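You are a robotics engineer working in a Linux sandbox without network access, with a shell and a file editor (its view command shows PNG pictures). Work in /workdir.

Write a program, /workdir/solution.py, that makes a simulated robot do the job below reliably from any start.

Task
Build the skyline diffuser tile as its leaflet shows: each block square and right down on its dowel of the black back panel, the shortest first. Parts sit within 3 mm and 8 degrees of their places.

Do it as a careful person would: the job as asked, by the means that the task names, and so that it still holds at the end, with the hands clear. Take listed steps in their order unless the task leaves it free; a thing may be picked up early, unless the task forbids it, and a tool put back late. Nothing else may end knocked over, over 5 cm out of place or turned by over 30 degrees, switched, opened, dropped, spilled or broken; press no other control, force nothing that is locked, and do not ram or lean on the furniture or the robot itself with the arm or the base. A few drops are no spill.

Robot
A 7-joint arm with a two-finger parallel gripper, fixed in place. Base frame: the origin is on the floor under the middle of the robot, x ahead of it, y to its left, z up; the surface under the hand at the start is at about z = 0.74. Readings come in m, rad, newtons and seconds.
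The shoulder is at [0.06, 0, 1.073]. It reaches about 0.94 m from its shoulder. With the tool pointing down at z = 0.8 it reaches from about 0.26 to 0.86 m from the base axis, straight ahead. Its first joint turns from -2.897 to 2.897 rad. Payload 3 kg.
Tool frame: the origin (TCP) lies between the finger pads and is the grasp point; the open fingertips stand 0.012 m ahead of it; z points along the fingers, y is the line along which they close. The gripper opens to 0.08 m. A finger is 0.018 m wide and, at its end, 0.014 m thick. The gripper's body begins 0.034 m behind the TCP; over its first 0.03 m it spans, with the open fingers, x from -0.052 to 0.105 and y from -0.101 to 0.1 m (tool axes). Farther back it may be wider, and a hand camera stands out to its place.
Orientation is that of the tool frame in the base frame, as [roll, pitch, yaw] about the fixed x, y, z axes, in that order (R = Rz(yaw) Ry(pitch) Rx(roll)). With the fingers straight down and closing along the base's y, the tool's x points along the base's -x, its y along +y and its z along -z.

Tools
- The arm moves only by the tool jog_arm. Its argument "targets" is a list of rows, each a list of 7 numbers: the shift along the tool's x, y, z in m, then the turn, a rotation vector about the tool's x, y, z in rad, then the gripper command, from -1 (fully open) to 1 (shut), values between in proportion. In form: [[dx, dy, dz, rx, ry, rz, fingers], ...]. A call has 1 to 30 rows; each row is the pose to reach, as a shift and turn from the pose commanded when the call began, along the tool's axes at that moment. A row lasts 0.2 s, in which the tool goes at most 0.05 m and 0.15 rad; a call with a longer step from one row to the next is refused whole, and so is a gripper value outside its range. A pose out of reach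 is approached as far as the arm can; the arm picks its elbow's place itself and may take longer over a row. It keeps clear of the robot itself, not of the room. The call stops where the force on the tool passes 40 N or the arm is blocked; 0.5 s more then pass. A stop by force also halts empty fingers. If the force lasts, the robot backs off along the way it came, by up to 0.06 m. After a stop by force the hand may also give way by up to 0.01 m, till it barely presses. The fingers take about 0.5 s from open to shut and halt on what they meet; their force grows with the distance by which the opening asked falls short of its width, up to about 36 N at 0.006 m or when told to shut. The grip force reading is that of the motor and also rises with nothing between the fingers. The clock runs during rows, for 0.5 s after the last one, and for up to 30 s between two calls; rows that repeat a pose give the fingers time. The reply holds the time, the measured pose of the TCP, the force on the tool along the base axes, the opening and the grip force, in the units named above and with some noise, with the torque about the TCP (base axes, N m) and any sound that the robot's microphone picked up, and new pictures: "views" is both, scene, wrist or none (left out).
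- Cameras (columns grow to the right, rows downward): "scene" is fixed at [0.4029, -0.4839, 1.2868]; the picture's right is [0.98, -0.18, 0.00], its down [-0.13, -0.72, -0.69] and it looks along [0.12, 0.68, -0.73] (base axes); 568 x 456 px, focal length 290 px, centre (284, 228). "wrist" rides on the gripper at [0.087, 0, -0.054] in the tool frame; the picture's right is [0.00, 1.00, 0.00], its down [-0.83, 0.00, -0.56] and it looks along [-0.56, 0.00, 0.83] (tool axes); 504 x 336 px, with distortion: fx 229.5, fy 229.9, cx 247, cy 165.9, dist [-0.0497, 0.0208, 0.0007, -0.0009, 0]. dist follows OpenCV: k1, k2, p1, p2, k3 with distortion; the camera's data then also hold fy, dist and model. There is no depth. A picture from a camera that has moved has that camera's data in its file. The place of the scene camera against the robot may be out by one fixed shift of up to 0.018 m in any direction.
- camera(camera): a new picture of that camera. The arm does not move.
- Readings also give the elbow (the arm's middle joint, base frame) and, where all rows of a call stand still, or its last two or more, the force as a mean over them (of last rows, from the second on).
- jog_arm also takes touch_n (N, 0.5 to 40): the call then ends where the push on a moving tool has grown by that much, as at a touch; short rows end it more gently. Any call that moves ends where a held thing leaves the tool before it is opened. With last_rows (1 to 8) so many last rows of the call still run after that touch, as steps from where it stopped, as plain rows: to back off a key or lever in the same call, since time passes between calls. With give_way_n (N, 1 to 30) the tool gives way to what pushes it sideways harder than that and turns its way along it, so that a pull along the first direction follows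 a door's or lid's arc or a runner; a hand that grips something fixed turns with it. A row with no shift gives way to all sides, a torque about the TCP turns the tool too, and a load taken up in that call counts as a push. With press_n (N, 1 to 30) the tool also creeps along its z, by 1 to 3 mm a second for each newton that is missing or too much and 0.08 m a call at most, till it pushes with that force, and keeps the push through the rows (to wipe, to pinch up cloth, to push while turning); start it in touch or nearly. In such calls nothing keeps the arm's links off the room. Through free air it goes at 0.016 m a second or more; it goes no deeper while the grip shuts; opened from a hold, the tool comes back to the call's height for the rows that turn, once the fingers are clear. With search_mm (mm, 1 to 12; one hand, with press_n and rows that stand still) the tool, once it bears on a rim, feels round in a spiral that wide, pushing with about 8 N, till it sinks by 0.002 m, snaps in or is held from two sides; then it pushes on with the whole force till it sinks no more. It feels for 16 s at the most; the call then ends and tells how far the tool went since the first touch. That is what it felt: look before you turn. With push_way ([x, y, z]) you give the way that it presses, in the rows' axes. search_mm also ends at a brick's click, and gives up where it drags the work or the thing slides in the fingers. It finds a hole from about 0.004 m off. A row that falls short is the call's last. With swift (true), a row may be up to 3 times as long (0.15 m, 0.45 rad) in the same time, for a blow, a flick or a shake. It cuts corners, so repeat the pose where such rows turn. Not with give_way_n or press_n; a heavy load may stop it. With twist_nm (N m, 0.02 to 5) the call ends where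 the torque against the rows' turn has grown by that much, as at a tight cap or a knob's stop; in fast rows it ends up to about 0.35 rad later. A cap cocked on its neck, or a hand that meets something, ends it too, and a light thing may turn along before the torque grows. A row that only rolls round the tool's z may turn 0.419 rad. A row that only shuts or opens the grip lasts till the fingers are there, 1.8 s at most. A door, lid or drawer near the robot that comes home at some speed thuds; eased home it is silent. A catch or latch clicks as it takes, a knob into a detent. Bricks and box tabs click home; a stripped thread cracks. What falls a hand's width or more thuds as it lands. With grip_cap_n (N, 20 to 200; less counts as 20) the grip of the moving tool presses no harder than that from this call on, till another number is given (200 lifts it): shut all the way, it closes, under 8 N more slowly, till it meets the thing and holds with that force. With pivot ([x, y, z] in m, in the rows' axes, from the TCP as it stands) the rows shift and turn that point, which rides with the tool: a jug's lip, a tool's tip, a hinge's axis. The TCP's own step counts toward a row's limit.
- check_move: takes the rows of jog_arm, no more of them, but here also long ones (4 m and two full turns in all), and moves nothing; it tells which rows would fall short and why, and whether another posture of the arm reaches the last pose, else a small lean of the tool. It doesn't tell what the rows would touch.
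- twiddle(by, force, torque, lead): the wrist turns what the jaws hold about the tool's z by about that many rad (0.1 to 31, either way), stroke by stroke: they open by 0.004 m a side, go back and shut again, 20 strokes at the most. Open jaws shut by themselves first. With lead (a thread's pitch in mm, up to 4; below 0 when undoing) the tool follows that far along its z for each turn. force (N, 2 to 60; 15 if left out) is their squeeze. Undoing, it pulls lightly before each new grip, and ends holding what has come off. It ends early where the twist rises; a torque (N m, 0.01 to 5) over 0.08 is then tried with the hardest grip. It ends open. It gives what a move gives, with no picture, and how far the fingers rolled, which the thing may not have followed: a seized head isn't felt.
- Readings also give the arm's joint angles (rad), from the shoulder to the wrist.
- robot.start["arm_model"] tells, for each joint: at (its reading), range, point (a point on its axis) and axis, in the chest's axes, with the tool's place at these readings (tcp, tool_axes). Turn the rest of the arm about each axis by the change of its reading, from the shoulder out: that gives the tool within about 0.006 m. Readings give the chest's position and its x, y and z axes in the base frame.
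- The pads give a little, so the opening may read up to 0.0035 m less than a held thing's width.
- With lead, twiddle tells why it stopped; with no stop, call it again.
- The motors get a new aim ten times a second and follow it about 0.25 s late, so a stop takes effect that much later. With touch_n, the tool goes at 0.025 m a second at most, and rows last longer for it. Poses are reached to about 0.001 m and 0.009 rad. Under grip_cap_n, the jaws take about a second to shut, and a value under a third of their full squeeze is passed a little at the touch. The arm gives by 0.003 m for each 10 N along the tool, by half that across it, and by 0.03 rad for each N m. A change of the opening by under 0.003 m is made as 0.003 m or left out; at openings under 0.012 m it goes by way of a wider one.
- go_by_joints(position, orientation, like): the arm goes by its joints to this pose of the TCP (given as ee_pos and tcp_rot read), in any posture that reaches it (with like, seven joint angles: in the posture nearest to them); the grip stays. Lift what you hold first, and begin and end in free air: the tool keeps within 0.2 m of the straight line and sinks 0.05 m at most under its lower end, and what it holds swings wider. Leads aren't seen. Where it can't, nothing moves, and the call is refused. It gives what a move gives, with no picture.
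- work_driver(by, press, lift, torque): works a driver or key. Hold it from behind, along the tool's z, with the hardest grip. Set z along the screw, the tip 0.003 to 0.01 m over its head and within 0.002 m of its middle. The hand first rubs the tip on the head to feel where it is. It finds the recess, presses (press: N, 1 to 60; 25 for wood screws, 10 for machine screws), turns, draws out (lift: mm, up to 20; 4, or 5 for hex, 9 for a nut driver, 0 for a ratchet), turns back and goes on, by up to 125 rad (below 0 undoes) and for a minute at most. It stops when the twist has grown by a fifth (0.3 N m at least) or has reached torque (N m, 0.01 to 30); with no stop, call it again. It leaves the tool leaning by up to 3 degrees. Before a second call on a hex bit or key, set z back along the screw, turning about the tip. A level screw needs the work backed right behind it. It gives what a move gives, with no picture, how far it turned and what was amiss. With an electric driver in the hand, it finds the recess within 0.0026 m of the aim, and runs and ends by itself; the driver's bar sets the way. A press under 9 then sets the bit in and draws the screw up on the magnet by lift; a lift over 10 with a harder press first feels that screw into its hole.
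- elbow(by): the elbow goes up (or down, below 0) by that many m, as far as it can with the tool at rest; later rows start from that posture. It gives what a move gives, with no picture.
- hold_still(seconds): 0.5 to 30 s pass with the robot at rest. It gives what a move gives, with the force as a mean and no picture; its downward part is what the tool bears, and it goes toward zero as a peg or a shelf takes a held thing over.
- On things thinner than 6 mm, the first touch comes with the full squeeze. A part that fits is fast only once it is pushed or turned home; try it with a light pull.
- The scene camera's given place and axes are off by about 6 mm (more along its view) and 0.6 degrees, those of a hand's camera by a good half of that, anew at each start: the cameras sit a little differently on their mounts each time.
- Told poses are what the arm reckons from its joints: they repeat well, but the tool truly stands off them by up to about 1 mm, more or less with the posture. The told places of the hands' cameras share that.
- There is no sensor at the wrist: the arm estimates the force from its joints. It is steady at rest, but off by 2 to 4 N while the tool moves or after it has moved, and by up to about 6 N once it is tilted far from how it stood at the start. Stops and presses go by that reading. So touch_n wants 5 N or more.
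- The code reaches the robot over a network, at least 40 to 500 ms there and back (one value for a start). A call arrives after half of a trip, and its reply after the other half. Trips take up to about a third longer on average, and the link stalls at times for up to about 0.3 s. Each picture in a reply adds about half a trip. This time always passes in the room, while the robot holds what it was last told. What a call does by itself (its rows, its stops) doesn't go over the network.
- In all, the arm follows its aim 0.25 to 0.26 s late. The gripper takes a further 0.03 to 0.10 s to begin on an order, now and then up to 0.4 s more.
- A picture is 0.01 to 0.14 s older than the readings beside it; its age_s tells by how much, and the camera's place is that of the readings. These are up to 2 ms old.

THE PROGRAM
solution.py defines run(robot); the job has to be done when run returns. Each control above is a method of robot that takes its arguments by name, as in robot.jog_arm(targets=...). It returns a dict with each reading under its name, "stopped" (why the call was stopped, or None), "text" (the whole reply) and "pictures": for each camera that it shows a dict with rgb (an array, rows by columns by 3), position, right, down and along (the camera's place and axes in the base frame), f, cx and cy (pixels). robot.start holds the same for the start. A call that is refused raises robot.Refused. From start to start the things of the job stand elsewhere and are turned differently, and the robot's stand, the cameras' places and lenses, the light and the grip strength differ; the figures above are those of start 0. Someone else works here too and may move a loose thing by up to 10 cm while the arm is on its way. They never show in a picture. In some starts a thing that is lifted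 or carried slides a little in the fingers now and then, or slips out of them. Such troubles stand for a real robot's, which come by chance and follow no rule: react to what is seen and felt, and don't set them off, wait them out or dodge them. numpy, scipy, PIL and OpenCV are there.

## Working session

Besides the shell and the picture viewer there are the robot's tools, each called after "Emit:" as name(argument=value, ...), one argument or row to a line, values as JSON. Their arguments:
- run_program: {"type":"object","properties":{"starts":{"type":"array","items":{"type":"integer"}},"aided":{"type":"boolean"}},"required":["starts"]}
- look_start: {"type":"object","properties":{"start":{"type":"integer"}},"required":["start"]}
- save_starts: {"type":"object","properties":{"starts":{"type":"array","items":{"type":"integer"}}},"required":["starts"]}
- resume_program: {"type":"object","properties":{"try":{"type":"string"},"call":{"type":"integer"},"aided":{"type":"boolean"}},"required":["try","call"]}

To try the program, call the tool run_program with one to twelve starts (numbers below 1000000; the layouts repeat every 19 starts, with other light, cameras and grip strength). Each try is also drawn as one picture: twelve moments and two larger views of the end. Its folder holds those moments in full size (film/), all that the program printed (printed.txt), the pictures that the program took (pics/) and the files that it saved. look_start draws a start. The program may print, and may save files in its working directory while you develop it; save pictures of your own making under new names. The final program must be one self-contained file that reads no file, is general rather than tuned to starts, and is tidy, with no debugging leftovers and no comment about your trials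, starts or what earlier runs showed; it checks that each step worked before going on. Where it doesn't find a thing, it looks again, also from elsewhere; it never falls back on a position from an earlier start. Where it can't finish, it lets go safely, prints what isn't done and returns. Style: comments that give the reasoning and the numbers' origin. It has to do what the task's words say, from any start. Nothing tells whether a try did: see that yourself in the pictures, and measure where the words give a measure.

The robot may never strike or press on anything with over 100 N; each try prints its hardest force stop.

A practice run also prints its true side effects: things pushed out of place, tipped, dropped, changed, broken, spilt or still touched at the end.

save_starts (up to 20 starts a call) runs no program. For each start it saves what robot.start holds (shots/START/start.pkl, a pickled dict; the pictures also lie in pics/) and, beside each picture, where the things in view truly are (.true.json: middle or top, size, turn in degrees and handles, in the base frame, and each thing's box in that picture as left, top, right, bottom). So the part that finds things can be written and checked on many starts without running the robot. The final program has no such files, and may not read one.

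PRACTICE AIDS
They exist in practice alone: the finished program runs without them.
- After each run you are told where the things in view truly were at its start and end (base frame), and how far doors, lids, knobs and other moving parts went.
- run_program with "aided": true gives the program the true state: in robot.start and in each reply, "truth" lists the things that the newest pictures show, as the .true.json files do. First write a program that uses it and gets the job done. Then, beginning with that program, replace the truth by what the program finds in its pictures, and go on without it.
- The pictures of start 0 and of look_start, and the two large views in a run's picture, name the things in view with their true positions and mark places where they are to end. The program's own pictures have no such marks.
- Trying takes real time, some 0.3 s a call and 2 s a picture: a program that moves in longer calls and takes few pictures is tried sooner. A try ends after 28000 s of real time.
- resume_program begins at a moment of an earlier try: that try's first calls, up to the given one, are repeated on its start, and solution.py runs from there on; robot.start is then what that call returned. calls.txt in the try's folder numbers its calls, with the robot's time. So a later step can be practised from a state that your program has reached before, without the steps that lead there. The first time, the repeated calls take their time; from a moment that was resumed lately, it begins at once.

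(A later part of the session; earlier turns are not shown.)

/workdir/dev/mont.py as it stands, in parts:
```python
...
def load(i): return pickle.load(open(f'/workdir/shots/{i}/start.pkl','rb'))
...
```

```bash
cd /workdir/dev; sed -n 331,730p parts/80_job.py; cat wrap.py; cat brief.sh
```

```text
# ------------------------------------------------------------------------------ the job

class Builder:
    """Takes the blocks and sets them on their dowels."""

    def __init__(self, robot):
        self.arm = Arm(robot)
        self.bench = Bench(self.arm)
        self.tried = []             # the tool's poses at both ends of the move in hand
        self.failed = []            # the same, of moves that went wrong
        self.repairs = dict.fromkeys(SLOTS, 0)

    # --- Choosing

    def choose(self, blocks, goals, slot=None, pressing=False):
        """The cheapest move that the arm can make, of one of the blocks to one of the goals."""
        moves = [move for block in blocks for move in Planner(self.bench, block, slot).moves(goals, pressing)]
        moves = sorted(moves, key=lambda move: move.cost)[:1500]
        for move in moves:
            for tool, other in itertools.product(move.ends, self.failed):
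                move.cost += 2 * np.all(abs(difference(tool, other)) < [0.02] * 3 + [0.25] * 3)
        moves.sort(key=lambda move: move.cost)
        for _ in range(40):
            if not moves:
                break
            move = moves.pop(0)
            take, put = move.ends
            above_take, above_put = shifted(take, UP * APPROACH), shifted(put, UP * APPROACH)
            if self.arm.can_reach(above_take, take, above_take, above_put, put):
                print("press" if pressing else "move", move.block.colour, "cost %.1f lean %.0f %.0f twist %.0f %.0f" % (move.cost, np.degrees(np.arccos(min(1, -take[2, 2]))), np.degrees(np.arccos(min(1, -put[2, 2]))), np.degrees(twist(take)), np.degrees(twist(put))), move.grip[:3, 3].round(3), move.opening, [b.colour for b in move.in_way], _)  #D
                return move
            end = int(self.arm.can_reach(above_take, take))     # which end is at fault
            moves = [other for other in moves if abs(other.ends[end] - move.ends[end]).max() > 0.005]
        return None

    def place_costs(self, block, places, avoid=()):
        """Of places on the table for the block: they should be bare, roomy and well within reach."""
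        bench = self.bench
        room = np.min([box.distance(places) for box in bench.fixed()[1:] + bench.loose if box is not block]
                      + [np.linalg.norm((places - point)[:, :2], axis=1) - 0.075 for point in avoid], axis=0)
        bare = bench.is_bare(places[:, None] + lattice(*[np.linspace(-0.1, 0.1, 11)] * 2, [0])).mean(1)
        reach = np.linalg.norm((places - SHOULDER)[:, :2], axis=1)
        # The hand spans 0.1 m each way; the arm is nimblest from 0.4 to 0.65 m out.
        return 30 * np.maximum(0.13 - room, 0) + 20 * (1 - bare) + 20 * np.maximum(abs(reach - 0.525) - 0.125, 0), room

    def free_places(self, block, avoid=()):
        """A few free places on the table, with their costs; not far from the block, but off the points to avoid."""
        places = self.bench.whole_grid[::10, ::10].reshape(-1, 3)
        places = places[self.bench.is_bare(places[:, None] + lattice(*[np.linspace(-0.06, 0.06, 9)] * 2, [0])).all(1)]
        cost, room = self.place_costs(block, places, avoid)
        cost += 3 * np.linalg.norm(places - block.centre, axis=1)
        chosen = []
        for k in np.argsort(cost):
            if room[k] > 0.06 and all(np.linalg.norm(places[k] - other) > 0.08 for other, _ in chosen):
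                chosen.append((places[k], cost[k]))
        return chosen[:4]

    def table_goals(self, block, lying=False, avoid=()):
        """Poses, with costs, in which the block can be let go to stand, or lie, on a free part of the table.

        A quarter turn is about all that the hand can give it so close to the table. So a fallen block may
        also be set on an edge, two fifths of the way to its tipping point, and do the rest by itself.
        """
        tipping = np.arctan2(SIDE, block.size[2])
        rest, spare = (np.pi / 2, np.pi / 2 - tipping) if lying else (0, tipping)
        rests = [(pose(axes=turn([0, rest + short, 0])) @ quarter, 1.5 * (short > 0))
                 for short in ([0] if self.bench.stands(block) else [0, 0.4 * spare]) for quarter in QUARTER_TURNS]
        # It is laid across the arm's direction: that way round it is the surest to be stood up next.
        yaws = (-np.pi / 2, np.pi / 2) if lying else np.arange(8) * np.pi / 4
        return [(pose(place + UP * block.moved_to(at).top, turn((azimuth(place) + yaw) * UP)) @ at, cost + extra)
                for place, cost in self.free_places(block, avoid) for yaw in yaws for at, extra in rests]

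    # --- Taking

    def sight(self, block):
        """Measures the block that the hand is going for; someone may have moved it meanwhile."""
        bench = self.bench
        views = [self.arm.look()]
        fitted, share = fit_block(views, bench.masks(views, block), block, [0.003, 0.003, 0, 0, 0, 0.05], (6, 4, 2, 1.5))
        print("  sight", (difference(block.at, fitted.at) * 1000).round(1)[[0, 1, 2, 5]], "share %.2f" % share)  #D
        if share < 0.35:        # the bare table offers an edge by chance at a fifth of the points
            bench.forget(block)
            raise Setback(f"the {block.colour} block is not where it was")
        block.at = fitted.at
        if any(bench.is_gone(views, other) for other in bench.loose
               if other is not block and other.distance(block.centre) < 0.2):
            raise Setback("a block near the hand has been moved")

    def take(self, move):
        """Goes down round the block in two steps, with a look before each, and grips it."""
        arm, bench, block = self.arm, self.bench, move.block
        take, _ = self.tried = move.ends
        out = unit(UP - take[:3, 1] * take[2, 1])       # upwards, but along the pads
        over = block.top - take[2, 3] + FINGERTIP + 0.015
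        arm.set_fingers(move.opening)
        bench.travel(shifted(take, out * over + UP * (APPROACH - over)))
        for height in (over, 0):
            self.sight(block)
            target = shifted(block.at @ move.grip, out * height)
            arm.glide(pose(arm.tool[:3, 3], target[:3, :3]))
            if not arm.feel(target[:3, 3] - arm.tool[:3, 3], step=0.04):
                raise Setback("the hand touched something on its way down")
        self.sight(block)
        arm.set_fingers(0)
        print("  width %.4f" % arm.reply["width"], arm.reply["grasp_force"])  #D
        bench.forget(block)
        # The pads give, so the opening reads up to 3.5 mm less than the block's width.
        if not SIDE - 0.005 < arm.reply["width"] < SIDE + 0.002:
            raise Setback(f"the fingers did not close on the {block.colour} block")
        arm.holding = True
        # The pads centre the block and square it up; along them it stays where it was seen.
        planned, seen = np.linalg.inv(move.grip), np.linalg.inv(arm.tool) @ block.at
        bench.held = block.moved_to(nudged(planned, difference(planned, seen) * (1, 0, 1, 0, 1, 0)))

    def measure_held(self):
        """Finds how the block sits in the hand now."""
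        arm, bench = self.arm, self.bench
        fitted = fit_held(arm.look(), bench.held.moved_to(arm.tool @ bench.held.at))
        bench.held = fitted.moved_to(np.linalg.inv(arm.tool) @ fitted.at)

    # --- Setting down

    def tool_for(self, at):
        return at @ np.linalg.inv(self.bench.held.at)

    def foot_height(self):
        """Of the held block's lower face, over the panel."""
        held = self.bench.held
        return apply(self.arm.tool @ held.at, -UP * held.size[2] / 2)[2] - self.bench.panel.top

    def stages(self, slot, margin):
        """(height, sideways offset) at which to pass each neighbour's top, and then the dowel's.

        The gaps are only 1 mm. So the block keeps away from the neighbour whose top comes next;
        along those that it has passed already it can slide.
        """
        bench = self.bench
        towards = {}
        for other, block in bench.placed.items():
            step = np.array([other[0] - slot[0], slot[1] - other[1], 0])
            if abs(step).max() == 1:
                towards[block.size[2]] = towards.get(block.size[2], 0) + step
        return [(height, -margin * bench.panel.at[:3, :3] @ np.sign(towards[height]))
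                for height in sorted(towards, reverse=True)] + [(DOWEL[2], np.zeros(3))]

    def lower(self, slot, goal, aside, margin):
        """Lowers the block past its neighbours and onto its dowel, until it meets something."""
        arm = self.arm
        stages = self.stages(slot, margin)
        height, offset = stages[0]
        for above in (0.02, 0.013, 0.006):
            # Joint friction differs with the direction, so the aim is corrected on the way down.
            at = offset + aside + UP * (height + above)
            arm.glide(self.tool_for(shifted(goal, at)))
        for height, offset in stages:
            path = np.array([offset + aside + UP * (height + above) for above in (0.004, -0.005)])
            # The arm is springy: a block can be held up by 3 mm before the force tells.
            if not arm.feel(path - at) or self.foot_height() > path[-1, 2] + 0.003:
                return
            at = path[-1]
        arm.feel(-at - UP * 0.012)

    def press_home(self, height):
        """Presses harder and harder until height() says that the block is down: dowels may be tight."""
        for force in (20, 30, 38):      # the robot stops by itself at 40
            self.arm.feel(-UP * (max(height(), 0) + 0.025), force)
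            print("   pressed", force, round(height() * 1000, 1))  #D
            if height() < SEATED:
                return True
        return False

    def insert(self, slot, goal):
        """Sets the held block on its dowel and presses it right down."""
        arm, bench = self.arm, self.bench
        hover = self.stages(slot, 0)[0][0] + 0.025
        bench.travel(self.tool_for(shifted(goal, UP * hover)))
        # The hole's chamfer catches the dowel from about 3 mm off; further tries ring that area.
        ring = [0.0025 * turn(angle * UP)[0] for angle in np.arange(6) * np.pi / 3]
        for attempt, aside in enumerate([np.zeros(3)] * 2 + ring):
            self.measure_held()
            if clearances(self.tool_for(goal)[None], hand_parts(RELEASE), bench.fixed(slot) + bench.loose).min() < 0:
                raise Setback("the block has slid too far in the fingers")
            self.lower(slot, goal, aside, 0.003 if attempt else 0.0015)
            print("   rest", ((apply(arm.tool @ bench.held.at, -UP * bench.held.size[2] / 2) - bench.panel.foot(slot)) * 1000).round(1), (difference(goal, arm.tool @ self.bench.held.at)[3:] * 1000).round(0))  #D
            if self.foot_height() < DOWEL[2] - 0.004:       # higher up it stands on the dowel's tip
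                self.press_home(self.foot_height)
                if self.foot_height() < DOWEL[2] / 2:
                    return
            arm.rise(max(hover - self.foot_height(), 0))
        raise Setback("the block does not go onto its dowel")

    def let_go(self):
        """Opens the fingers and lifts them off the block."""
        self.bench.held = None
        self.arm.set_fingers(RELEASE)
        self.arm.rise(0.06)

    def set_down(self, goal):
        """Sets the held block on the table."""
        arm, bench = self.arm, self.bench
        bench.travel(self.tool_for(shifted(goal, UP * 0.03)))
        self.measure_held()
        arm.glide(self.tool_for(shifted(goal, UP * 0.012)))
        if arm.feel(-UP * 0.03):
            raise Setback("the block does not reach the table")
        block = bench.held.moved_to(goal)
        self.let_go()
        self.find_again(block)

    def find_again(self, block):
        missing = self.bench.missing(block.colour)
        self.bench.examine(block.colour, block.centre)
        if self.bench.missing(block.colour) >= missing:
            raise Setback(f"the {block.colour} block is not seen where it was left")

    def check_placed(self, slot):
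        if not self.bench.measure_placed([self.arm.look()], slot):
            raise Setback("the block is not seen on its dowel")
        if self.bench.misfit(slot, self.bench.placed[slot])[1] < SEATED:
            self.bench.down.add(slot)

    # --- The steps

    def make_room(self, move, depth=0):
        """Sets aside the tallest block that is in the way of a move, clear of the hand and the wrist."""
        block = max(move.in_way, key=lambda other: other.top)
        avoid = [apply(tool, (0, 0, -back)) for tool in move.ends for back in (0, 0.08, 0.16)]
        aside = self.choose([block], self.table_goals(block, avoid=avoid))
        if aside is None or depth > 2:
            raise Setback(f"a {block.colour} block is in the way and cannot be moved")
        if aside.in_way:
            return self.make_room(aside, depth + 1)
        self.take(aside)
        self.set_down(aside.goal)

    def reach_over(self, move):
        """Brings the shut fingers over the block that they are to press on."""
        self.tried = move.ends
        self.bench.travel(shifted(move.ends[0], UP * APPROACH))
        self.sight(move.block)
        self.arm.set_fingers(0)
        self.arm.glide(shifted(move.ends[0], UP * 0.02))

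    def drag(self, block):
        """Draws a block that no grip can take towards the open, with the fingertips on its top."""
        arm, bench = self.arm, self.bench
        pulls = 0.07 * turn(np.outer(np.arange(12) * np.pi / 6, UP))[:, 0]
        costs, _ = self.place_costs(block, (block.centre + pulls) * (1, 1, 0) + UP * bench.table)
        others = [box for box in bench.fixed()[1:] + bench.loose if box is not block]
        goals = []
        for pull, cost in zip(pulls, costs):
            passed = np.array([shifted(np.eye(4), share * pull) for share in (0.3, 0.6, 1)])
            goals.append((shifted(block.at, pull), cost + 3 * np.sum(clearances(passed, [block], others).min(1) < -0.002)))
        move = self.choose([block], goals, pressing=True)
        if move is None:
            raise Setback(f"no way was found to get at the {block.colour} block")
        if move.in_way:
            return self.make_room(move)
        self.reach_over(move)
        arm.feel(-UP * 0.04)
        arm.jog(way(arm.aim, shifted(arm.aim, move.goal[:3, 3] - block.centre), 0.008, 0.1),
                press_n=TOUCH, push_way=(-arm.aim[2, :3]).tolist())
        arm.aim = arm.tool
        arm.rise(0.06)
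        arm.set_fingers(OPENINGS[0])
        bench.forget(block)
        self.find_again(block.moved_to(move.goal))

    def stand_up(self, block):
        """Stands a block on the table. One upside down, or hemmed in, is first laid elsewhere."""
        move = (self.choose([block], self.table_goals(block))
                or self.choose([block], self.table_goals(block, lying=True, avoid=[block.centre])))
        if move is None:
            return self.drag(block)
        if move.in_way:
            return self.make_room(move)
        self.take(move)
        self.set_down(move.goal)

    def fill(self, slot):
        """Sets a block into the slot, or prepares for that by moving one to a better place."""
        bench, colour = self.bench, self.bench.plan[slot]
        blocks = [block for block in bench.loose if block.colour == colour]
        if not blocks:
            raise Setback(f"no {colour} block was found")
        seated = bench.panel.seated(slot, colour)
        move = self.choose(blocks, [(seated.at @ quarter, 0) for quarter in QUARTER_TURNS], slot)
        if move is None:        # no one grip suits both ends
            return self.stand_up(blocks[0])
        if move.in_way:
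            return self.make_room(move)
        self.take(move)
        self.insert(slot, move.goal)
        bench.placed[slot] = seated
        self.let_go()
        self.check_placed(slot)

    def true_up(self, slot):
        """Turns a block square on its dowel; or, if it is square, presses it down with the fingertips."""
        arm, bench, block = self.arm, self.bench, self.bench.placed[slot]
        turned = wrap(heading(block.axes[:, 0]) - bench.panel.yaw, np.pi / 2)
        square = abs(turned) < SQUARE
        move = self.choose([block], [(nudged(block.at, np.r_[0, 0, 0, -turned * UP]), 0)], slot, pressing=square)
        if move is None:
            raise Setback(f"no way was found to get at the {block.colour} block on the panel")
        if move.in_way:
            return self.make_room(move)
        if square:
            self.reach_over(move)
            seated = (bench.panel.seated(slot, block.colour).at @ move.grip)[2, 3]
            if self.press_home(lambda: arm.tool[2, 3] - seated):
                bench.down.add(slot)
            arm.rise(0.06)
            arm.set_fingers(RELEASE)
        else:
            self.take(move)
            arm.glide(self.tool_for(move.goal))
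            self.let_go()
        self.check_placed(slot)

    def free_the_hand(self):
        """Leaves the hand empty and above the blocks, whatever it was doing."""
        arm, bench = self.arm, self.bench
        if arm.holding:
            block = bench.held.moved_to(arm.tool @ bench.held.at)
            for place, _ in self.free_places(block):
                with suppress(Setback):
                    if arm.holding:
                        self.set_down(pose(place + UP * block.size[2] / 2, turn(heading(block.axes[:, 0]) * UP)))
        if arm.holding:     # no place could be reached: put it down on whatever lies below
            arm.feel(-UP * (self.foot_height() + 0.03))
        bench.held = None
        arm.set_fingers(max(arm.opening, OPENINGS[1]))
        arm.rise(max(bench.table + 0.13 - arm.aim[2, 3], 0))

    def step(self):
        """Does the next thing that needs doing. Returns False if nothing does."""
        bench = self.bench
        faulty = [slot for slot in bench.placed if bench.faulty(slot) and self.repairs[slot] < 3]
        fallen = [block for block in bench.loose if not bench.stands(block)]
        empty = [slot for slot in SLOTS if slot not in bench.placed]
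        if fallen:
            self.stand_up(max(fallen, key=lambda block: block.top))
        elif faulty:
            self.repairs[faulty[0]] += 1
            self.true_up(faulty[0])
        elif empty:
            self.fill(min(empty, key=lambda slot: HEIGHTS[bench.plan[slot]]))
        return bool(fallen or faulty or empty)

    def build(self):
        bench = self.bench
        bench.survey()
        most = idle = 0
        while idle < 14:
            most, idle = max(most, len(bench.placed)), 0 if len(bench.placed) > most else idle + 1
            try:
                if not self.step():
                    bench.inspect_tile()
                    if not self.step():
                        return
            except Setback as setback:
                print(f"Looking again: {setback}.")
                self.failed += self.tried
                self.tried = []
                with suppress(Setback):
                    self.free_the_hand()
                bench.search()
        raise GiveUp("many tries in a row have brought no progress")

    def report(self):
        bench = self.bench
        if not bench.plan:
            print("Not done: no block has been placed.")
        for (row, column), colour in bench.plan.items():
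            place = f"place {column + 1} from the left in the {('front', 'back')[row]} row"
            if (row, column) not in bench.placed:
                print(f"Not done: the {colour} block is missing from {place}.")
            elif bench.faulty((row, column)):
                print(f"Not done: the {colour} block in {place} may not be square and right down.")
        print(f"{len(bench.placed)} of {len(SLOTS)} blocks are on their dowels.")


def run(robot):
    builder = Builder(robot)
    try:
        builder.build()
    except (GiveUp, Setback, robot.Refused) as reason:
        print(f"Stopping: {reason}.")
        with suppress(Setback, robot.Refused):
            builder.free_the_hand()
    builder.report()


_run = run
def run(robot):
    import pickle, traceback
    log = []
    start = dict(robot.start)
    if 'scene' not in start.get('pictures', {}):
        start.update(robot.jog_arm(targets=[[0, 0, -0.02, 0, 0, 0, -1]] * 3, views='both'))
    def keep(name, kw, r):
        q = {k: v for k, v in r.items() if k not in ('scene', 'wrist')}
        q['pictures'] = {c: {a: b for a, b in p.items() if a != 'rgb'} for c, p in r.get('pictures', {}).items()}
        log.append((name, kw, q))
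    class Proxy:
        Refused = robot.Refused
        def __getattr__(self, name):
            def call(**kw):
                r = getattr(robot, name)(**kw)
                keep(name, kw, r)
                return r
            return call
    Proxy.start = start
    keep('start', {}, start)
    try:
        _run(Proxy())
    except Exception:
        traceback.print_exc(file=__import__('sys').stdout)
    pickle.dump(log, open('log.pkl', 'wb'))
    print('\n' * 3000)
#!/bin/sh
# condensed log: plain moves are shortened to one word each
grep -v '^$' $1/printed.txt | grep -v -E '^  (standing|width|sight|held|seated|rejected)|^   rest|^   pressed 20|^panel|^plan|^    rated' | python3 -c "
import sys,re
out=''
for l in sys.stdin:
    l=l.rstrip(); m=re.match(r'(move|press) (\w+) cost (\S+) lean (\S+) (\S+) .*\] \S+ \[(.*)\] (\d+)',l)
    if m: out+=' %s%s%s'%('P:'*(m[1]=='press'),m[2][0],m[3])+('/L%s,%s'%(m[4],m[5]))*(float(m[4])+float(m[5])>45)+('!'+m[6].replace(chr(39),''))*bool(m[6])+('#'+m[7])*(m[7]!='0')
    elif l.startswith('    '): out+=' |'+re.sub(r'(\.\d\d\d)\d+',r'\1',re.sub(r' +',' ',l))[:90]
    else: out+='\n'+re.sub(r' +',' ',l.replace('Looking again:','>>'))[:110]
print(out)"
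```

Emit:
run_program(
  starts=[40,41,42,45,47,50,56],
)

```text
start 40: the program ran to its end; ended at 652 s after 455 calls; force stops 0; side effects: none; picture: runs/019_start40/film.png
truly, at the start (base frame, m): white diffuser block middle [0.298, 0.552, 0.754], turned -120.0 degrees; white diffuser block middle [0.391, 0.29, 0.754], turned -2.0 degrees; orange diffuser block middle [0.671, 0.141, 0.762], turned -19.0 degrees; orange diffuser block middle [0.287, 0.289, 0.762], turned 130.0 degrees; teal diffuser block middle [0.401, 0.605, 0.769], turned -90.0 degrees; teal diffuser block middle [0.423, 0.201, 0.769], turned -49.0 degrees; grey diffuser block middle [0.67, 0.354, 0.777], turned -17.0 degrees; grey diffuser block middle [0.205, 0.3, 0.777], turned -65.0 degrees; brown diffuser block middle [0.601, 0.414, 0.784], turned 150.0 degrees; brown diffuser block middle [0.312, 0.383, 0.784], turned 32.0 degrees
truly, at the end (base frame, m): white diffuser block middle [0.442, 0.421, 0.766], turned 135.0 degrees; white diffuser block middle [0.355, 0.45, 0.766], turned 135.0 degrees; orange diffuser block middle [0.383, 0.421, 0.774], turned -45.0 degrees; orange diffuser block middle [0.471, 0.391, 0.774], turned 135.0 degrees; teal diffuser block middle [0.383, 0.479, 0.781], turned -45.0 degrees; teal diffuser block middle [0.442, 0.363, 0.781], turned 135.0 degrees; grey diffuser block middle [0.414, 0.392, 0.789], turned 45.0 degrees; grey diffuser block middle [0.5, 0.364, 0.789], turned -45.0 degrees; brown diffuser block middle [0.413, 0.45, 0.796], turned 135.0 degrees; brown diffuser block middle [0.47, 0.334, 0.796], turned 45.0 degrees; diffuser leaflet middle [0.703, 0.584, 0.873], turned -44.0 degrees

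start 41: the program ran to its end; ended at 618 s after 347 calls; force stops 0; side effects: none; picture: runs/019_start41/film.png
truly, at the start (base frame, m): white diffuser block middle [0.566, 0.321, 0.754], turned 24.0 degrees; white diffuser block middle [0.438, 0.16, 0.754], turned 101.0 degrees; orange diffuser block middle [0.483, -0.061, 0.762], turned 172.0 degrees; orange diffuser block middle [0.375, 0.137, 0.762], turned -85.0 degrees; teal diffuser block middle [0.65, 0.366, 0.769], turned -65.0 degrees; teal diffuser block middle [0.461, 0.022, 0.769], turned -108.0 degrees; grey diffuser block middle [0.65, -0.072, 0.777], turned -95.0 degrees; grey diffuser block middle [0.354, 0.218, 0.777], turned -36.0 degrees; brown diffuser block middle [0.556, -0.061, 0.784], turned 97.0 degrees; brown diffuser block middle [0.382, 0.338, 0.784], turned 148.0 degrees; red scrap tray middle [0.38, -0.305, 0.752], turned -90.0 degrees; microphone capsule middle [0.59, -0.345, 0.753], turned -90.0 degrees; microphone sleeve middle [0.59, -0.425, 0.77], turned -90.0 degrees
truly, at the end (base frame, m): white diffuser block middle [0.519, 0.217, 0.766], turned 91.0 degrees; white diffuser block middle [0.561, 0.134, 0.766], turned 180.0 degrees; orange diffuser block middle [0.561, 0.093, 0.774], turned -90.0 degrees; orange diffuser block middle [0.519, 0.175, 0.774], turned -90.0 degrees; teal diffuser block middle [0.56, 0.217, 0.781], turned 180.0 degrees; teal diffuser block middle [0.519, 0.094, 0.781], turned -90.0 degrees; grey diffuser block middle [0.52, 0.134, 0.789], turned 0.0 degrees; grey diffuser block middle [0.561, 0.052, 0.789], turned 90.0 degrees; brown diffuser block middle [0.519, 0.053, 0.796], turned 90.0 degrees; brown diffuser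 block middle [0.56, 0.176, 0.796], turned 90.0 degrees; diffuser leaflet middle [0.823, 0.114, 0.873], turned -95.0 degrees

start 42: the program ran to its end; ended at 489 s after 324 calls; force stops 0; side effects: none; picture: runs/019_start42/film.png
truly, at the start (base frame, m): white diffuser block middle [0.63, 0.247, 0.754], turned 1.0 degrees; white diffuser block middle [0.432, 0.099, 0.754], turned -88.0 degrees; orange diffuser block middle [0.712, -0.107, 0.762], turned -12.0 degrees; orange diffuser block middle [0.413, 0.176, 0.762], turned -112.0 degrees; teal diffuser block middle [0.712, 0.176, 0.769], turned -30.0 degrees; teal diffuser block middle [0.44, -0.062, 0.769], turned -97.0 degrees; grey diffuser block middle [0.537, -0.14, 0.777], turned -70.0 degrees; grey diffuser block middle [0.359, 0.107, 0.777], turned -102.0 degrees; brown diffuser block middle [0.668, -0.039, 0.784], turned -104.0 degrees; brown diffuser block middle [0.508, 0.228, 0.784], turned 52.0 degrees
truly, at the end (base frame, m): white diffuser block middle [0.519, 0.166, 0.766], turned 90.0 degrees; white diffuser block middle [0.561, 0.085, 0.766], turned 0.0 degrees; orange diffuser block middle [0.561, 0.043, 0.774], turned -180.0 degrees; orange diffuser block middle [0.519, 0.125, 0.774], turned -90.0 degrees; teal diffuser block middle [0.56, 0.167, 0.781], turned 0.0 degrees; teal diffuser block middle [0.519, 0.043, 0.781], turned -90.0 degrees; grey diffuser block middle [0.52, 0.084, 0.789], turned -1.0 degrees; grey diffuser block middle [0.56, 0.003, 0.789], turned -90.0 degrees; brown diffuser block middle [0.519, 0.002, 0.796], turned -90.0 degrees; brown diffuser block middle [0.56, 0.126, 0.796], turned 0.0 degrees; diffuser leaflet middle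 [0.86, 0.147, 0.873], turned -91.0 degrees; red scrap tray middle [0.38, -0.355, 0.752], turned -90.0 degrees

start 45: the program ran to its end; ended at 509 s after 325 calls; force stops 0; side effects: none; picture: runs/019_start45/film.png
truly, at the start (base frame, m): white diffuser block middle [0.361, 0.801, 0.754], turned -63.0 degrees; white diffuser block middle [0.378, 0.438, 0.754], turned 113.0 degrees; orange diffuser block middle [0.521, 0.343, 0.762], turned -7.0 degrees; orange diffuser block middle [0.293, 0.469, 0.762], turned -31.0 degrees; teal diffuser block middle [0.357, 0.692, 0.769], turned 129.0 degrees; teal diffuser block middle [0.374, 0.329, 0.769], turned 44.0 degrees; grey diffuser block middle [0.65, 0.297, 0.777], turned 18.0 degrees; grey diffuser block middle [0.16, 0.483, 0.777], turned -152.0 degrees; brown diffuser block middle [0.566, 0.493, 0.784], turned -33.0 degrees; brown diffuser block middle [0.256, 0.579, 0.784], turned 46.0 degrees; red scrap tray middle [0.626, 0.124, 0.752], turned -45.0 degrees
truly, at the end (base frame, m): white diffuser block middle [0.442, 0.563, 0.766], turned -45.0 degrees; white diffuser block middle [0.354, 0.591, 0.766], turned 45.0 degrees; orange diffuser block middle [0.471, 0.534, 0.774], turned -45.0 degrees; orange diffuser block middle [0.384, 0.562, 0.774], turned -45.0 degrees; teal diffuser block middle [0.442, 0.504, 0.781], turned 135.0 degrees; teal diffuser block middle [0.384, 0.62, 0.781], turned 45.0 degrees; grey diffuser block middle [0.414, 0.534, 0.789], turned 134.0 degrees; grey diffuser block middle [0.5, 0.504, 0.789], turned -135.0 degrees; brown diffuser block middle [0.413, 0.592, 0.796], turned -45.0 degrees; brown diffuser block middle [0.471, 0.475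, 0.796], turned 45.0 degrees; diffuser leaflet middle [0.625, 0.646, 0.873], turned -42.0 degrees

start 47: the program ran to its end; ended at 1018 s after 614 calls; force stops 0; side effects: none; picture: runs/019_start47/film.png
truly, at the start (base frame, m): white diffuser block middle [0.242, 0.727, 0.754], turned 57.0 degrees; white diffuser block middle [0.315, 0.44, 0.754], turned -40.0 degrees; orange diffuser block middle [0.536, 0.313, 0.762], turned 46.0 degrees; orange diffuser block middle [0.26, 0.404, 0.762], turned 132.0 degrees; teal diffuser block middle [0.327, 0.766, 0.769], turned -59.0 degrees; teal diffuser block middle [0.322, 0.356, 0.769], turned -35.0 degrees; grey diffuser block middle [0.579, 0.246, 0.777], turned -117.0 degrees; grey diffuser block middle [0.175, 0.567, 0.777], turned -71.0 degrees; brown diffuser block middle [0.533, 0.524, 0.784], turned 58.0 degrees; brown diffuser block middle [0.213, 0.643, 0.784], turned 141.0 degrees
truly, at the end (base frame, m): white diffuser block middle [0.372, 0.563, 0.766], turned -45.0 degrees; white diffuser block middle [0.285, 0.591, 0.766], turned -135.0 degrees; orange diffuser block middle [0.314, 0.562, 0.774], turned -136.0 degrees; orange diffuser block middle [0.401, 0.534, 0.774], turned 135.0 degrees; teal diffuser block middle [0.313, 0.62, 0.781], turned 45.0 degrees; teal diffuser block middle [0.371, 0.504, 0.781], turned -45.0 degrees; grey diffuser block middle [0.343, 0.533, 0.789], turned -45.0 degrees; grey diffuser block middle [0.429, 0.504, 0.789], turned -135.0 degrees; brown diffuser block middle [0.4, 0.475, 0.796], turned 45.0 degrees; brown diffuser block middle [0.342, 0.591, 0.796], turned 135.0 degrees; diffuser leaflet middle [0.531, 0.821,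 0.873], turned -45.0 degrees

start 50: the program ran to its end; ended at 522 s after 336 calls; force stops 0; side effects: none; picture: runs/019_start50/film.png
truly, at the start (base frame, m): white diffuser block middle [0.582, 0.291, 0.754], turned 153.0 degrees; white diffuser block middle [0.415, 0.07, 0.754], turned -95.0 degrees; orange diffuser block middle [0.549, -0.189, 0.762], turned 178.0 degrees; orange diffuser block middle [0.434, 0.152, 0.762], turned -118.0 degrees; teal diffuser block middle [0.67, 0.243, 0.769], turned -75.0 degrees; teal diffuser block middle [0.339, -0.083, 0.769], turned -147.0 degrees; grey diffuser block middle [0.545, -0.314, 0.777], turned -40.0 degrees; grey diffuser block middle [0.32, 0.191, 0.777], turned -57.0 degrees; brown diffuser block middle [0.692, -0.122, 0.784], turned 14.0 degrees; brown diffuser block middle [0.506, 0.217, 0.784], turned 43.0 degrees
truly, at the end (base frame, m): white diffuser block middle [0.56, 0.034, 0.766], turned -90.0 degrees; white diffuser block middle [0.52, 0.116, 0.766], turned -90.0 degrees; orange diffuser block middle [0.519, 0.076, 0.774], turned 0.0 degrees; orange diffuser block middle [0.561, -0.007, 0.774], turned 0.0 degrees; teal diffuser block middle [0.519, -0.006, 0.781], turned -180.0 degrees; teal diffuser block middle [0.56, 0.117, 0.781], turned 180.0 degrees; grey diffuser block middle [0.519, 0.034, 0.789], turned 90.0 degrees; grey diffuser block middle [0.561, -0.047, 0.789], turned -90.0 degrees; brown diffuser block middle [0.56, 0.076, 0.796], turned 0.0 degrees; brown diffuser block middle [0.519, -0.046, 0.796], turned 0.0 degrees; diffuser leaflet middle [0.856, 0.0, 0.873], turned -92.0 degrees

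start 56: the program ran to its end; ended at 488 s after 325 calls; force stops 0; side effects: none; picture: runs/019_start56/film.png
truly, at the start (base frame, m): white diffuser block middle [0.569, 0.242, 0.754], turned -120.0 degrees; white diffuser block middle [0.313, 0.028, 0.754], turned 61.0 degrees; orange diffuser block middle [0.62, -0.309, 0.762], turned -90.0 degrees; orange diffuser block middle [0.4, 0.051, 0.762], turned 20.0 degrees; teal diffuser block middle [0.66, 0.197, 0.769], turned -60.0 degrees; teal diffuser block middle [0.461, -0.127, 0.769], turned 131.0 degrees; grey diffuser block middle [0.681, -0.241, 0.777], turned 3.0 degrees; grey diffuser block middle [0.324, 0.137, 0.777], turned -123.0 degrees; brown diffuser block middle [0.626, -0.153, 0.784], turned -115.0 degrees; brown diffuser block middle [0.432, 0.19, 0.784], turned -34.0 degrees; diffuser leaflet middle [0.81, 0.026, 0.873], turned -89.0 degrees
truly, at the end (base frame, m): white diffuser block middle [0.519, 0.117, 0.766], turned -180.0 degrees; white diffuser block middle [0.56, 0.035, 0.766], turned 0.0 degrees; orange diffuser block middle [0.56, -0.006, 0.774], turned -180.0 degrees; orange diffuser block middle [0.519, 0.076, 0.774], turned 180.0 degrees; teal diffuser block middle [0.56, 0.117, 0.781], turned -90.0 degrees; teal diffuser block middle [0.519, -0.006, 0.781], turned -180.0 degrees; grey diffuser block middle [0.519, 0.035, 0.789], turned 0.0 degrees; grey diffuser block middle [0.561, -0.048, 0.789], turned -90.0 degrees; brown diffuser block middle [0.56, 0.075, 0.796], turned -90.0 degrees; brown diffuser block middle [0.519, -0.047, 0.796], turned -90.0 degrees; diffuser leaflet middle [0.81, 0.026, 0.873], turned -89.0 degrees
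```

```bash
cd /workdir; ls runs/019_start40; for s in 40 41 42 45 47 50 56; do echo "== $s"; grep -E '^(plan|panel)' runs/019_start$s/printed.txt; dev/brief.sh runs/019_start$s; done; cat dev/stats.py
```

```text
calls.txt
film
film.png
log.pkl
pics
printed.txt
solution.py
== 40
panel [0.4275 0.4064 0.753 ] 0.7851 0.97
plan white orange grey teal brown teal brown white orange grey leaflets 2 blocks 10
 w6.4 w4.1
 slid? [-0.0, 0.2, 6.7, -0.4, -22.4, 0.5] share 0.93 o3.2 o5.4 t0.6
>> the block slipped out of the fingers.
 examine teal [0.388 0.245 0.769] 4 | holes 0.816 0.048 | found teal [0.387 0.242 0.76 ] [-0.64 0.76 -0. ] 0.77 t23.6/L40,36!brown b2.6
 examine brown [0.219 0.444 0.784] 4 | holes None 0.035 | found brown [0.218 0.442 0.784 ] [-0. 0. 1.] 0.62 t7.6/L40,36
 examine teal [0.519 0.144 0.773] 0
>> the teal block is not seen where it was left.
 unwound [ 0.3 -0.5 0. 2.4 0. 1.3 0. ]
 examine teal [0.512 0.149 0.769] 4 | holes None 0.028 | found teal [0.511 0.148 0.769 ] [0. 0. 1.] 0.68 t1.6 t0.6 g1.1 g4.1 b0.5 b0.6
10 of 10 blocks are on their dowels.
== 41
panel [0.5411 0.1347 0.7539] -0.0002 0.98
plan white orange grey teal brown teal brown white orange grey leaflets 2 blocks 10
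 w3.4
>> the block slipped out of the fingers.
 examine white [0.523 0.224 0.754] 4 | holes None 0.027 | found white [0.520 0.216 0.766 ] [-0. -0. 1.] 0.65 P:w0.0 w4.7 o2.2 o17.3!brown b1.5
 examine brown [ 0.531 -0.265 0.784] 4 | tumbled 0.58 | holes None 0.029 | found brown [ 0.529 -0.265 0.784 ] [-0. 0. 1.] 0.57 o1.3 t0.5 t1.8 g0.7 g1.7 b0.6 b1.0
10 of 10 blocks are on their dowels.
== 42
panel [0.5395 0.0845 0.7536] 0.0005 0.96
plan white orange grey teal brown teal brown white orange grey leaflets 2 blocks 10
 w21.6!brown b2.2
 examine brown [ 0.409 -0.196 0.784] 4 | tumbled 0.57 | holes 0.023 None | found brown [ 0.409 -0.193 0.784] [-0. 0. 1.] 0.52 w4.2 w6.5 o1.9 o4.3 t0.8 t2.9 g0.9 g1.5 b0.6 b0.7
10 of 10 blocks are on their dowels.
== 45
panel [0.4279 0.5479 0.7532] 0.785 0.98
plan white orange grey teal brown teal brown white orange grey leaflets 2 blocks 10
 w5.2 w28.0/L30,30!teal t4.2
 examine teal [0.489 0.256 0.769] 4 | holes None 0.034 | found teal [0.488 0.256 0.769 ] [-0. 0. 1.] 0.67 w12.0/L30,30 o1.3 o1.9 t0.7 t1.5 g1.0 g4.1 b0.6 b3.5
10 of 10 blocks are on their dowels.
== 47
panel [0.3563 0.5488 0.7535] 0.7862 0.99
plan white orange grey teal brown teal brown white orange grey leaflets 2 blocks 10
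 w5.8 w5.6 o1.8 o1.9 t0.4 t2.9
>> the block slipped out of the fingers.
 examine teal [0.325 0.812 0.76 ] 3 | holes 0.252 None | found teal [0.330 0.801 0.76 ] [-0.36 0.93 -0. ] 0.73 P:t8.6/L34,34
 examine teal [0.366 0.74 0.76 ] 4 | holes 0.598 0.043 | found teal [0.364 0.740 0.76 ] [-0.37 0.93 -0. ] 0.72 t4.9
 examine teal [0.448 0.317 0.76 ] 4 | holes 0.050 0.200 | found teal [0.446 0.318 0.76 ] [ 0.63 -0.78 0. ] 0.76 t8.3/L30,46
>> the block slipped out of the fingers.
 examine teal [0.604 0.356 0.76 ] 4 | holes 0.033 0.222 | found teal [0.586 0.353 0.76 ] [ 0.98 -0.18 0. ] 0.73 t25.0/L30,46!grey g3.4
 examine grey [0.268 0.407 0.777] 4 | holes None 0.014 | found grey [0.267 0.405 0.776] [-0. 0. 1.] 0.64 t8.5/L30,46
>> the block slipped out of the fingers.
 examine teal [0.639 0.289 0.769] 4 | holes None 0.802 | found teal [0.638 0.289 0.769 ] [ 0. 0. -1.] 0.74 t7.0/L30,38
 examine teal [0.418 0.287 0.769] 4 | holes 0.045 0.214 | found teal [0.421 0.283 0.76 ] [ 0.62 -0.79 0. ] 0.91 t7.4/L30,46
 examine teal [0.448 0.287 0.773] 4 | holes None 0.044 | found teal [0.451 0.291 0.769 ] [-0. 0. 1.] 0.87 t0.9 g0.8 g0.8
 slid? [-0.1, 0.8, 0.4, -1.5, 10.6, 1.1] share 1.00 b0.6 b0.6
10 of 10 blocks are on their dowels.
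== 50
panel [0.5395 0.0359 0.7538] 0.0007 1.0
plan white orange grey teal brown teal brown white orange grey leaflets 2 blocks 10
 w3.2 w22.2!brown b1.9
 examine brown [ 0.38 -0.244 0.784] 4 | holes None 0.043 | found brown [ 0.379 -0.242 0.784 ] [-0. -0. 1.] 0.64 w6.2 o1.3 o1.5 t0.8 t2.9 g0.8 g4.0 b0.7 b1.1
10 of 10 blocks are on their dowels.
== 56
panel [0.5393 0.0355 0.7539] 0.0003 1.0
plan white orange grey teal brown teal brown white orange grey leaflets 1 blocks 10
 w4.5 w24.5/L30,30!orange o2.4
 examine orange [ 0.379 -0.245 0.762] 4 | holes None 0.014 | found orange [ 0.379 -0.243 0.761] [-0. 0. 1.] 0.62 w8.5/L30,30 o1.1 o2.3 t0.5 t4.7 g2.7 g4.8 b0.6 b0.9
10 of 10 blocks are on their dowels.
import sys,re,glob,numpy as np
np.set_printoptions(suppress=True,linewidth=200,precision=2)
def nums(l): return [float(x) for x in re.findall(r'-?\d+\.?\d*',l)]
rows=[]
for d in sorted(sum([glob.glob(a) for a in sys.argv[1:]],[])):
    cur=None
    for l in open(d+'/printed.txt'):
        if l.startswith('move'): cur=dict(d=d[-12:],c=l.split()[1],lean=nums(l)[1],rest=[],press=[],held=[])
        elif cur is None: continue
        elif l.startswith('  held'): cur['held'].append(nums(l))
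        elif l.startswith('   rest'): cur['rest'].append(nums(l))
        elif l.startswith('   pressed'): cur['press'].append(nums(l))
        elif l.startswith('  seated'): cur['seat']=nums(l)[2:]; rows.append(cur); cur=None
print(len(rows),'insertions')
for r in rows:
    h=r['held'][0]; odd=len(r['rest'])>1 or r['press'] or abs(r['rest'][-1][2])>1.5 or abs(r['seat'][2])>1.5 or r['seat'][-1]<0.75 or h[-1]<0.75 or max(map(abs,h[:3]))>2.5 or abs(h[4])>40
    if odd: print(r['d'],r['c'],r['lean'],'held',h[:3],h[4],h[-1],'rest',[x[:3] for x in r['rest']],r['press'],'seat',r['seat'])
for c in ('white','orange','teal','grey','brown'):
    R=[r for r in rows if r['c']==c]
    H=np.array([r['held'][0] for r in R]); E=np.array([r['rest'][-1][:3] if not r['press'] else r['rest'][-1][:2]+r['press'][-1][1:2] for r in R]); S=np.array([r['seat'] for r in R])
    print(c,len(R),'held',H.mean(0)[[0,1,2,4]],H.std(0)[[0,1,2,4]],'minshare',H[:,-1].min(),'rest',E.mean(0),E.std(0),'seat',S.mean(0)[[2,3]],S.std(0)[[2,3]],S[:,-1].min())
```

```bash
cd /workdir; python3 - <<'E'
import pickle,numpy as np,glob
np.set_printoptions(suppress=True,linewidth=200,precision=2)
log=pickle.load(open('runs/019_start40/log.pkl','rb'))
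k=[i for i,(n,kw,r) in enumerate(log) if n=='go_by_joints'][0]
for i in range(k-62,k+2):
    n,kw,r=log[i]
    if n in('camera',): continue
    if n=='check_move': 
        if i>k-30 and i<k-26: print(i,n,r['text'][:260].replace('\n',' '))
        continue
    print(i,n,np.array(r['ee_pos']),np.array(r['joint angles']),r['stopped'])
S=set()
for f in glob.glob('shots/*/start.pkl'):
    s=pickle.load(open(f,'rb')); S.add((tuple(s['chest position']),tuple(np.round(s['arm_model']['joints'][1]['point'],3)) if 'joints' in s['arm_model'] else None))
print(S)
E
```

```text
204 elbow [0.15 0.46 0.9 ] [ 0.45  0.15  0.95  2.46 -0.45  0.67  2.03] None
207 jog_arm [0.15 0.46 0.9 ] [ 0.45  0.15  0.95  2.46 -0.45  0.67  2.03] None
208 jog_arm [0.27 0.35 0.88] [ 0.02  0.15  1.    2.49 -0.17  0.87  0.11] None
209 jog_arm [0.38 0.25 0.86] [ 0.05  0.2   0.82  2.55 -1.09  0.98 -0.53] None
210 jog_arm [0.38 0.25 0.86] [ 0.05  0.2   0.82  2.55 -1.09  0.98 -0.53] None
211 elbow [0.38 0.25 0.86] [ 0.05  0.2   0.82  2.55 -1.09  0.98 -0.53] None
213 jog_arm [0.38 0.25 0.86] [ 0.05  0.2   0.82  2.55 -1.09  0.98 -0.53] None
214 jog_arm [0.38 0.25 0.81] [ 0.09  0.41  0.76  2.5  -1.27  1.04 -0.37] None
216 jog_arm [0.38 0.25 0.81] [ 0.09  0.41  0.76  2.5  -1.27  1.04 -0.37] None
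217 jog_arm [0.38 0.25 0.77] [ 0.14  0.53  0.69  2.46 -1.38  1.06 -0.28] None
219 jog_arm [0.38 0.25 0.77] [ 0.14  0.53  0.69  2.46 -1.38  1.06 -0.28] None
220 jog_arm [0.41 0.23 0.9 ] [-0.1   0.05  0.76  2.5  -0.44  0.89 -0.62] None
221 jog_arm [0.5  0.16 0.9 ] [-0.31  0.04  0.56  2.62 -1.27  0.19  1.58] None
222 jog_arm [0.51 0.15 0.82] [ 1.56  0.75 -1.13  2.62 -0.56 -0.19  1.71] None
223 elbow [0.51 0.15 0.82] [ 1.56  0.75 -1.13  2.62 -0.56 -0.19  1.71] None
225 jog_arm [0.51 0.15 0.8 ] [ 1.53  0.81 -1.08  2.6  -0.54 -0.23  1.73] None
226 jog_arm [0.51 0.15 0.79] [ 1.51  0.85 -1.05  2.59 -0.51 -0.25  1.74] stopped in row 8: the force on the tool changed by as much as was asked; the commanded pose now lies on the row's line, as far along as the tool got
227 jog_arm [0.51 0.15 0.79] [ 1.51  0.85 -1.05  2.59 -0.51 -0.25  1.74] None
228 jog_arm [0.51 0.15 0.85] [ 1.65  0.65 -1.23  2.65 -0.55 -0.12  1.64] None
230 jog_arm [0.54 0.15 0.89] [ 0.61  0.42 -0.63  2.24 -1.84 -0.57  1.26] None
231 jog_arm [0.55 0.15 0.89] [-0.27  0.55  0.44  1.89 -2.87 -0.57  1.79] None
237 check_move would fall short: row 1, 2, 3 (row 1: joint 5, 6 at its end (1 is at the shoulder); short by 0.009 m and 0.559 rad; another posture of the arm reaches the last pose)
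238 check_move would fall short: row 1, 2, 3 (row 1: joint 5, 6 at its end (1 is at the shoulder); short by 0.005 m and 0.367 rad; another posture of the arm reaches the last pose)
239 check_move would fall short: row 1 (row 1: joint 5, 6 at its end (1 is at the shoulder); short by 0.078 m and 0.611 rad; another posture of the arm reaches the last pose)
263 jog_arm [0.55 0.15 0.89] [-0.27  0.55  0.44  1.89 -2.86 -0.57  1.79] None
264 jog_arm [0.55 0.15 0.89] [-0.27  0.55  0.44  1.89 -2.86 -0.57  1.79] None
265 jog_arm [0.55 0.15 0.89] [-0.28  0.53  0.45  1.9  -2.85 -0.57  1.78] None
266 go_by_joints [0.43 0.13 1.14] [ 0.33 -0.52  0.02  2.41  0.01  1.25  0.03] None
{((0.0002, -0.0001, 1.073), None), ((-0.0, -0.0001, 1.073), None), ((0.0002, -0.0, 1.0731), None), ((0.0001, -0.0, 1.073), None), ((-0.0002, -0.0001, 1.0729), None), ((-0.0001, 0.0002, 1.0729), None), ((-0.0001, -0.0002, 1.0731), None), ((0.0002, 0.0002, 1.073), None), ((-0.0, -0.0001, 1.0729), None), ((0.0002, -0.0002, 1.073), None), ((-0.0, 0.0, 1.0731), None), ((0.0001, 0.0, 1.0729), None), ((0.0001, -0.0001, 1.0729), None), ((-0.0, 0.0002, 1.0728), None), ((0.0, -0.0, 1.073), None), ((-0.0001, -0.0001, 1.073), None), ((-0.0001, 0.0, 1.0728), None), ((0.0, -0.0002, 1.073), None), ((-0.0, 0.0001, 1.0729), None), ((0.0, -0.0002, 1.0729), None), ((-0.0002, 0.0, 1.0731), None), ((-0.0002, 0.0002, 1.0731), None), ((-0.0001, 0.0002, 1.073), None), ((-0.0, 0.0001, 1.0732), None), ((0.0, 0.0, 1.0732), None), ((-0.0, -0.0001, 1.0728), None), ((-0.0002, 0.0001, 1.073), None), ((0.0001, -0.0, 1.0728), None), ((0.0, 0.0001, 1.073), None), ((-0.0001, 0.0001, 1.0731), None), ((0.0, -0.0, 1.0729), None), ((-0.0001, -0.0001, 1.0729), None)}
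```

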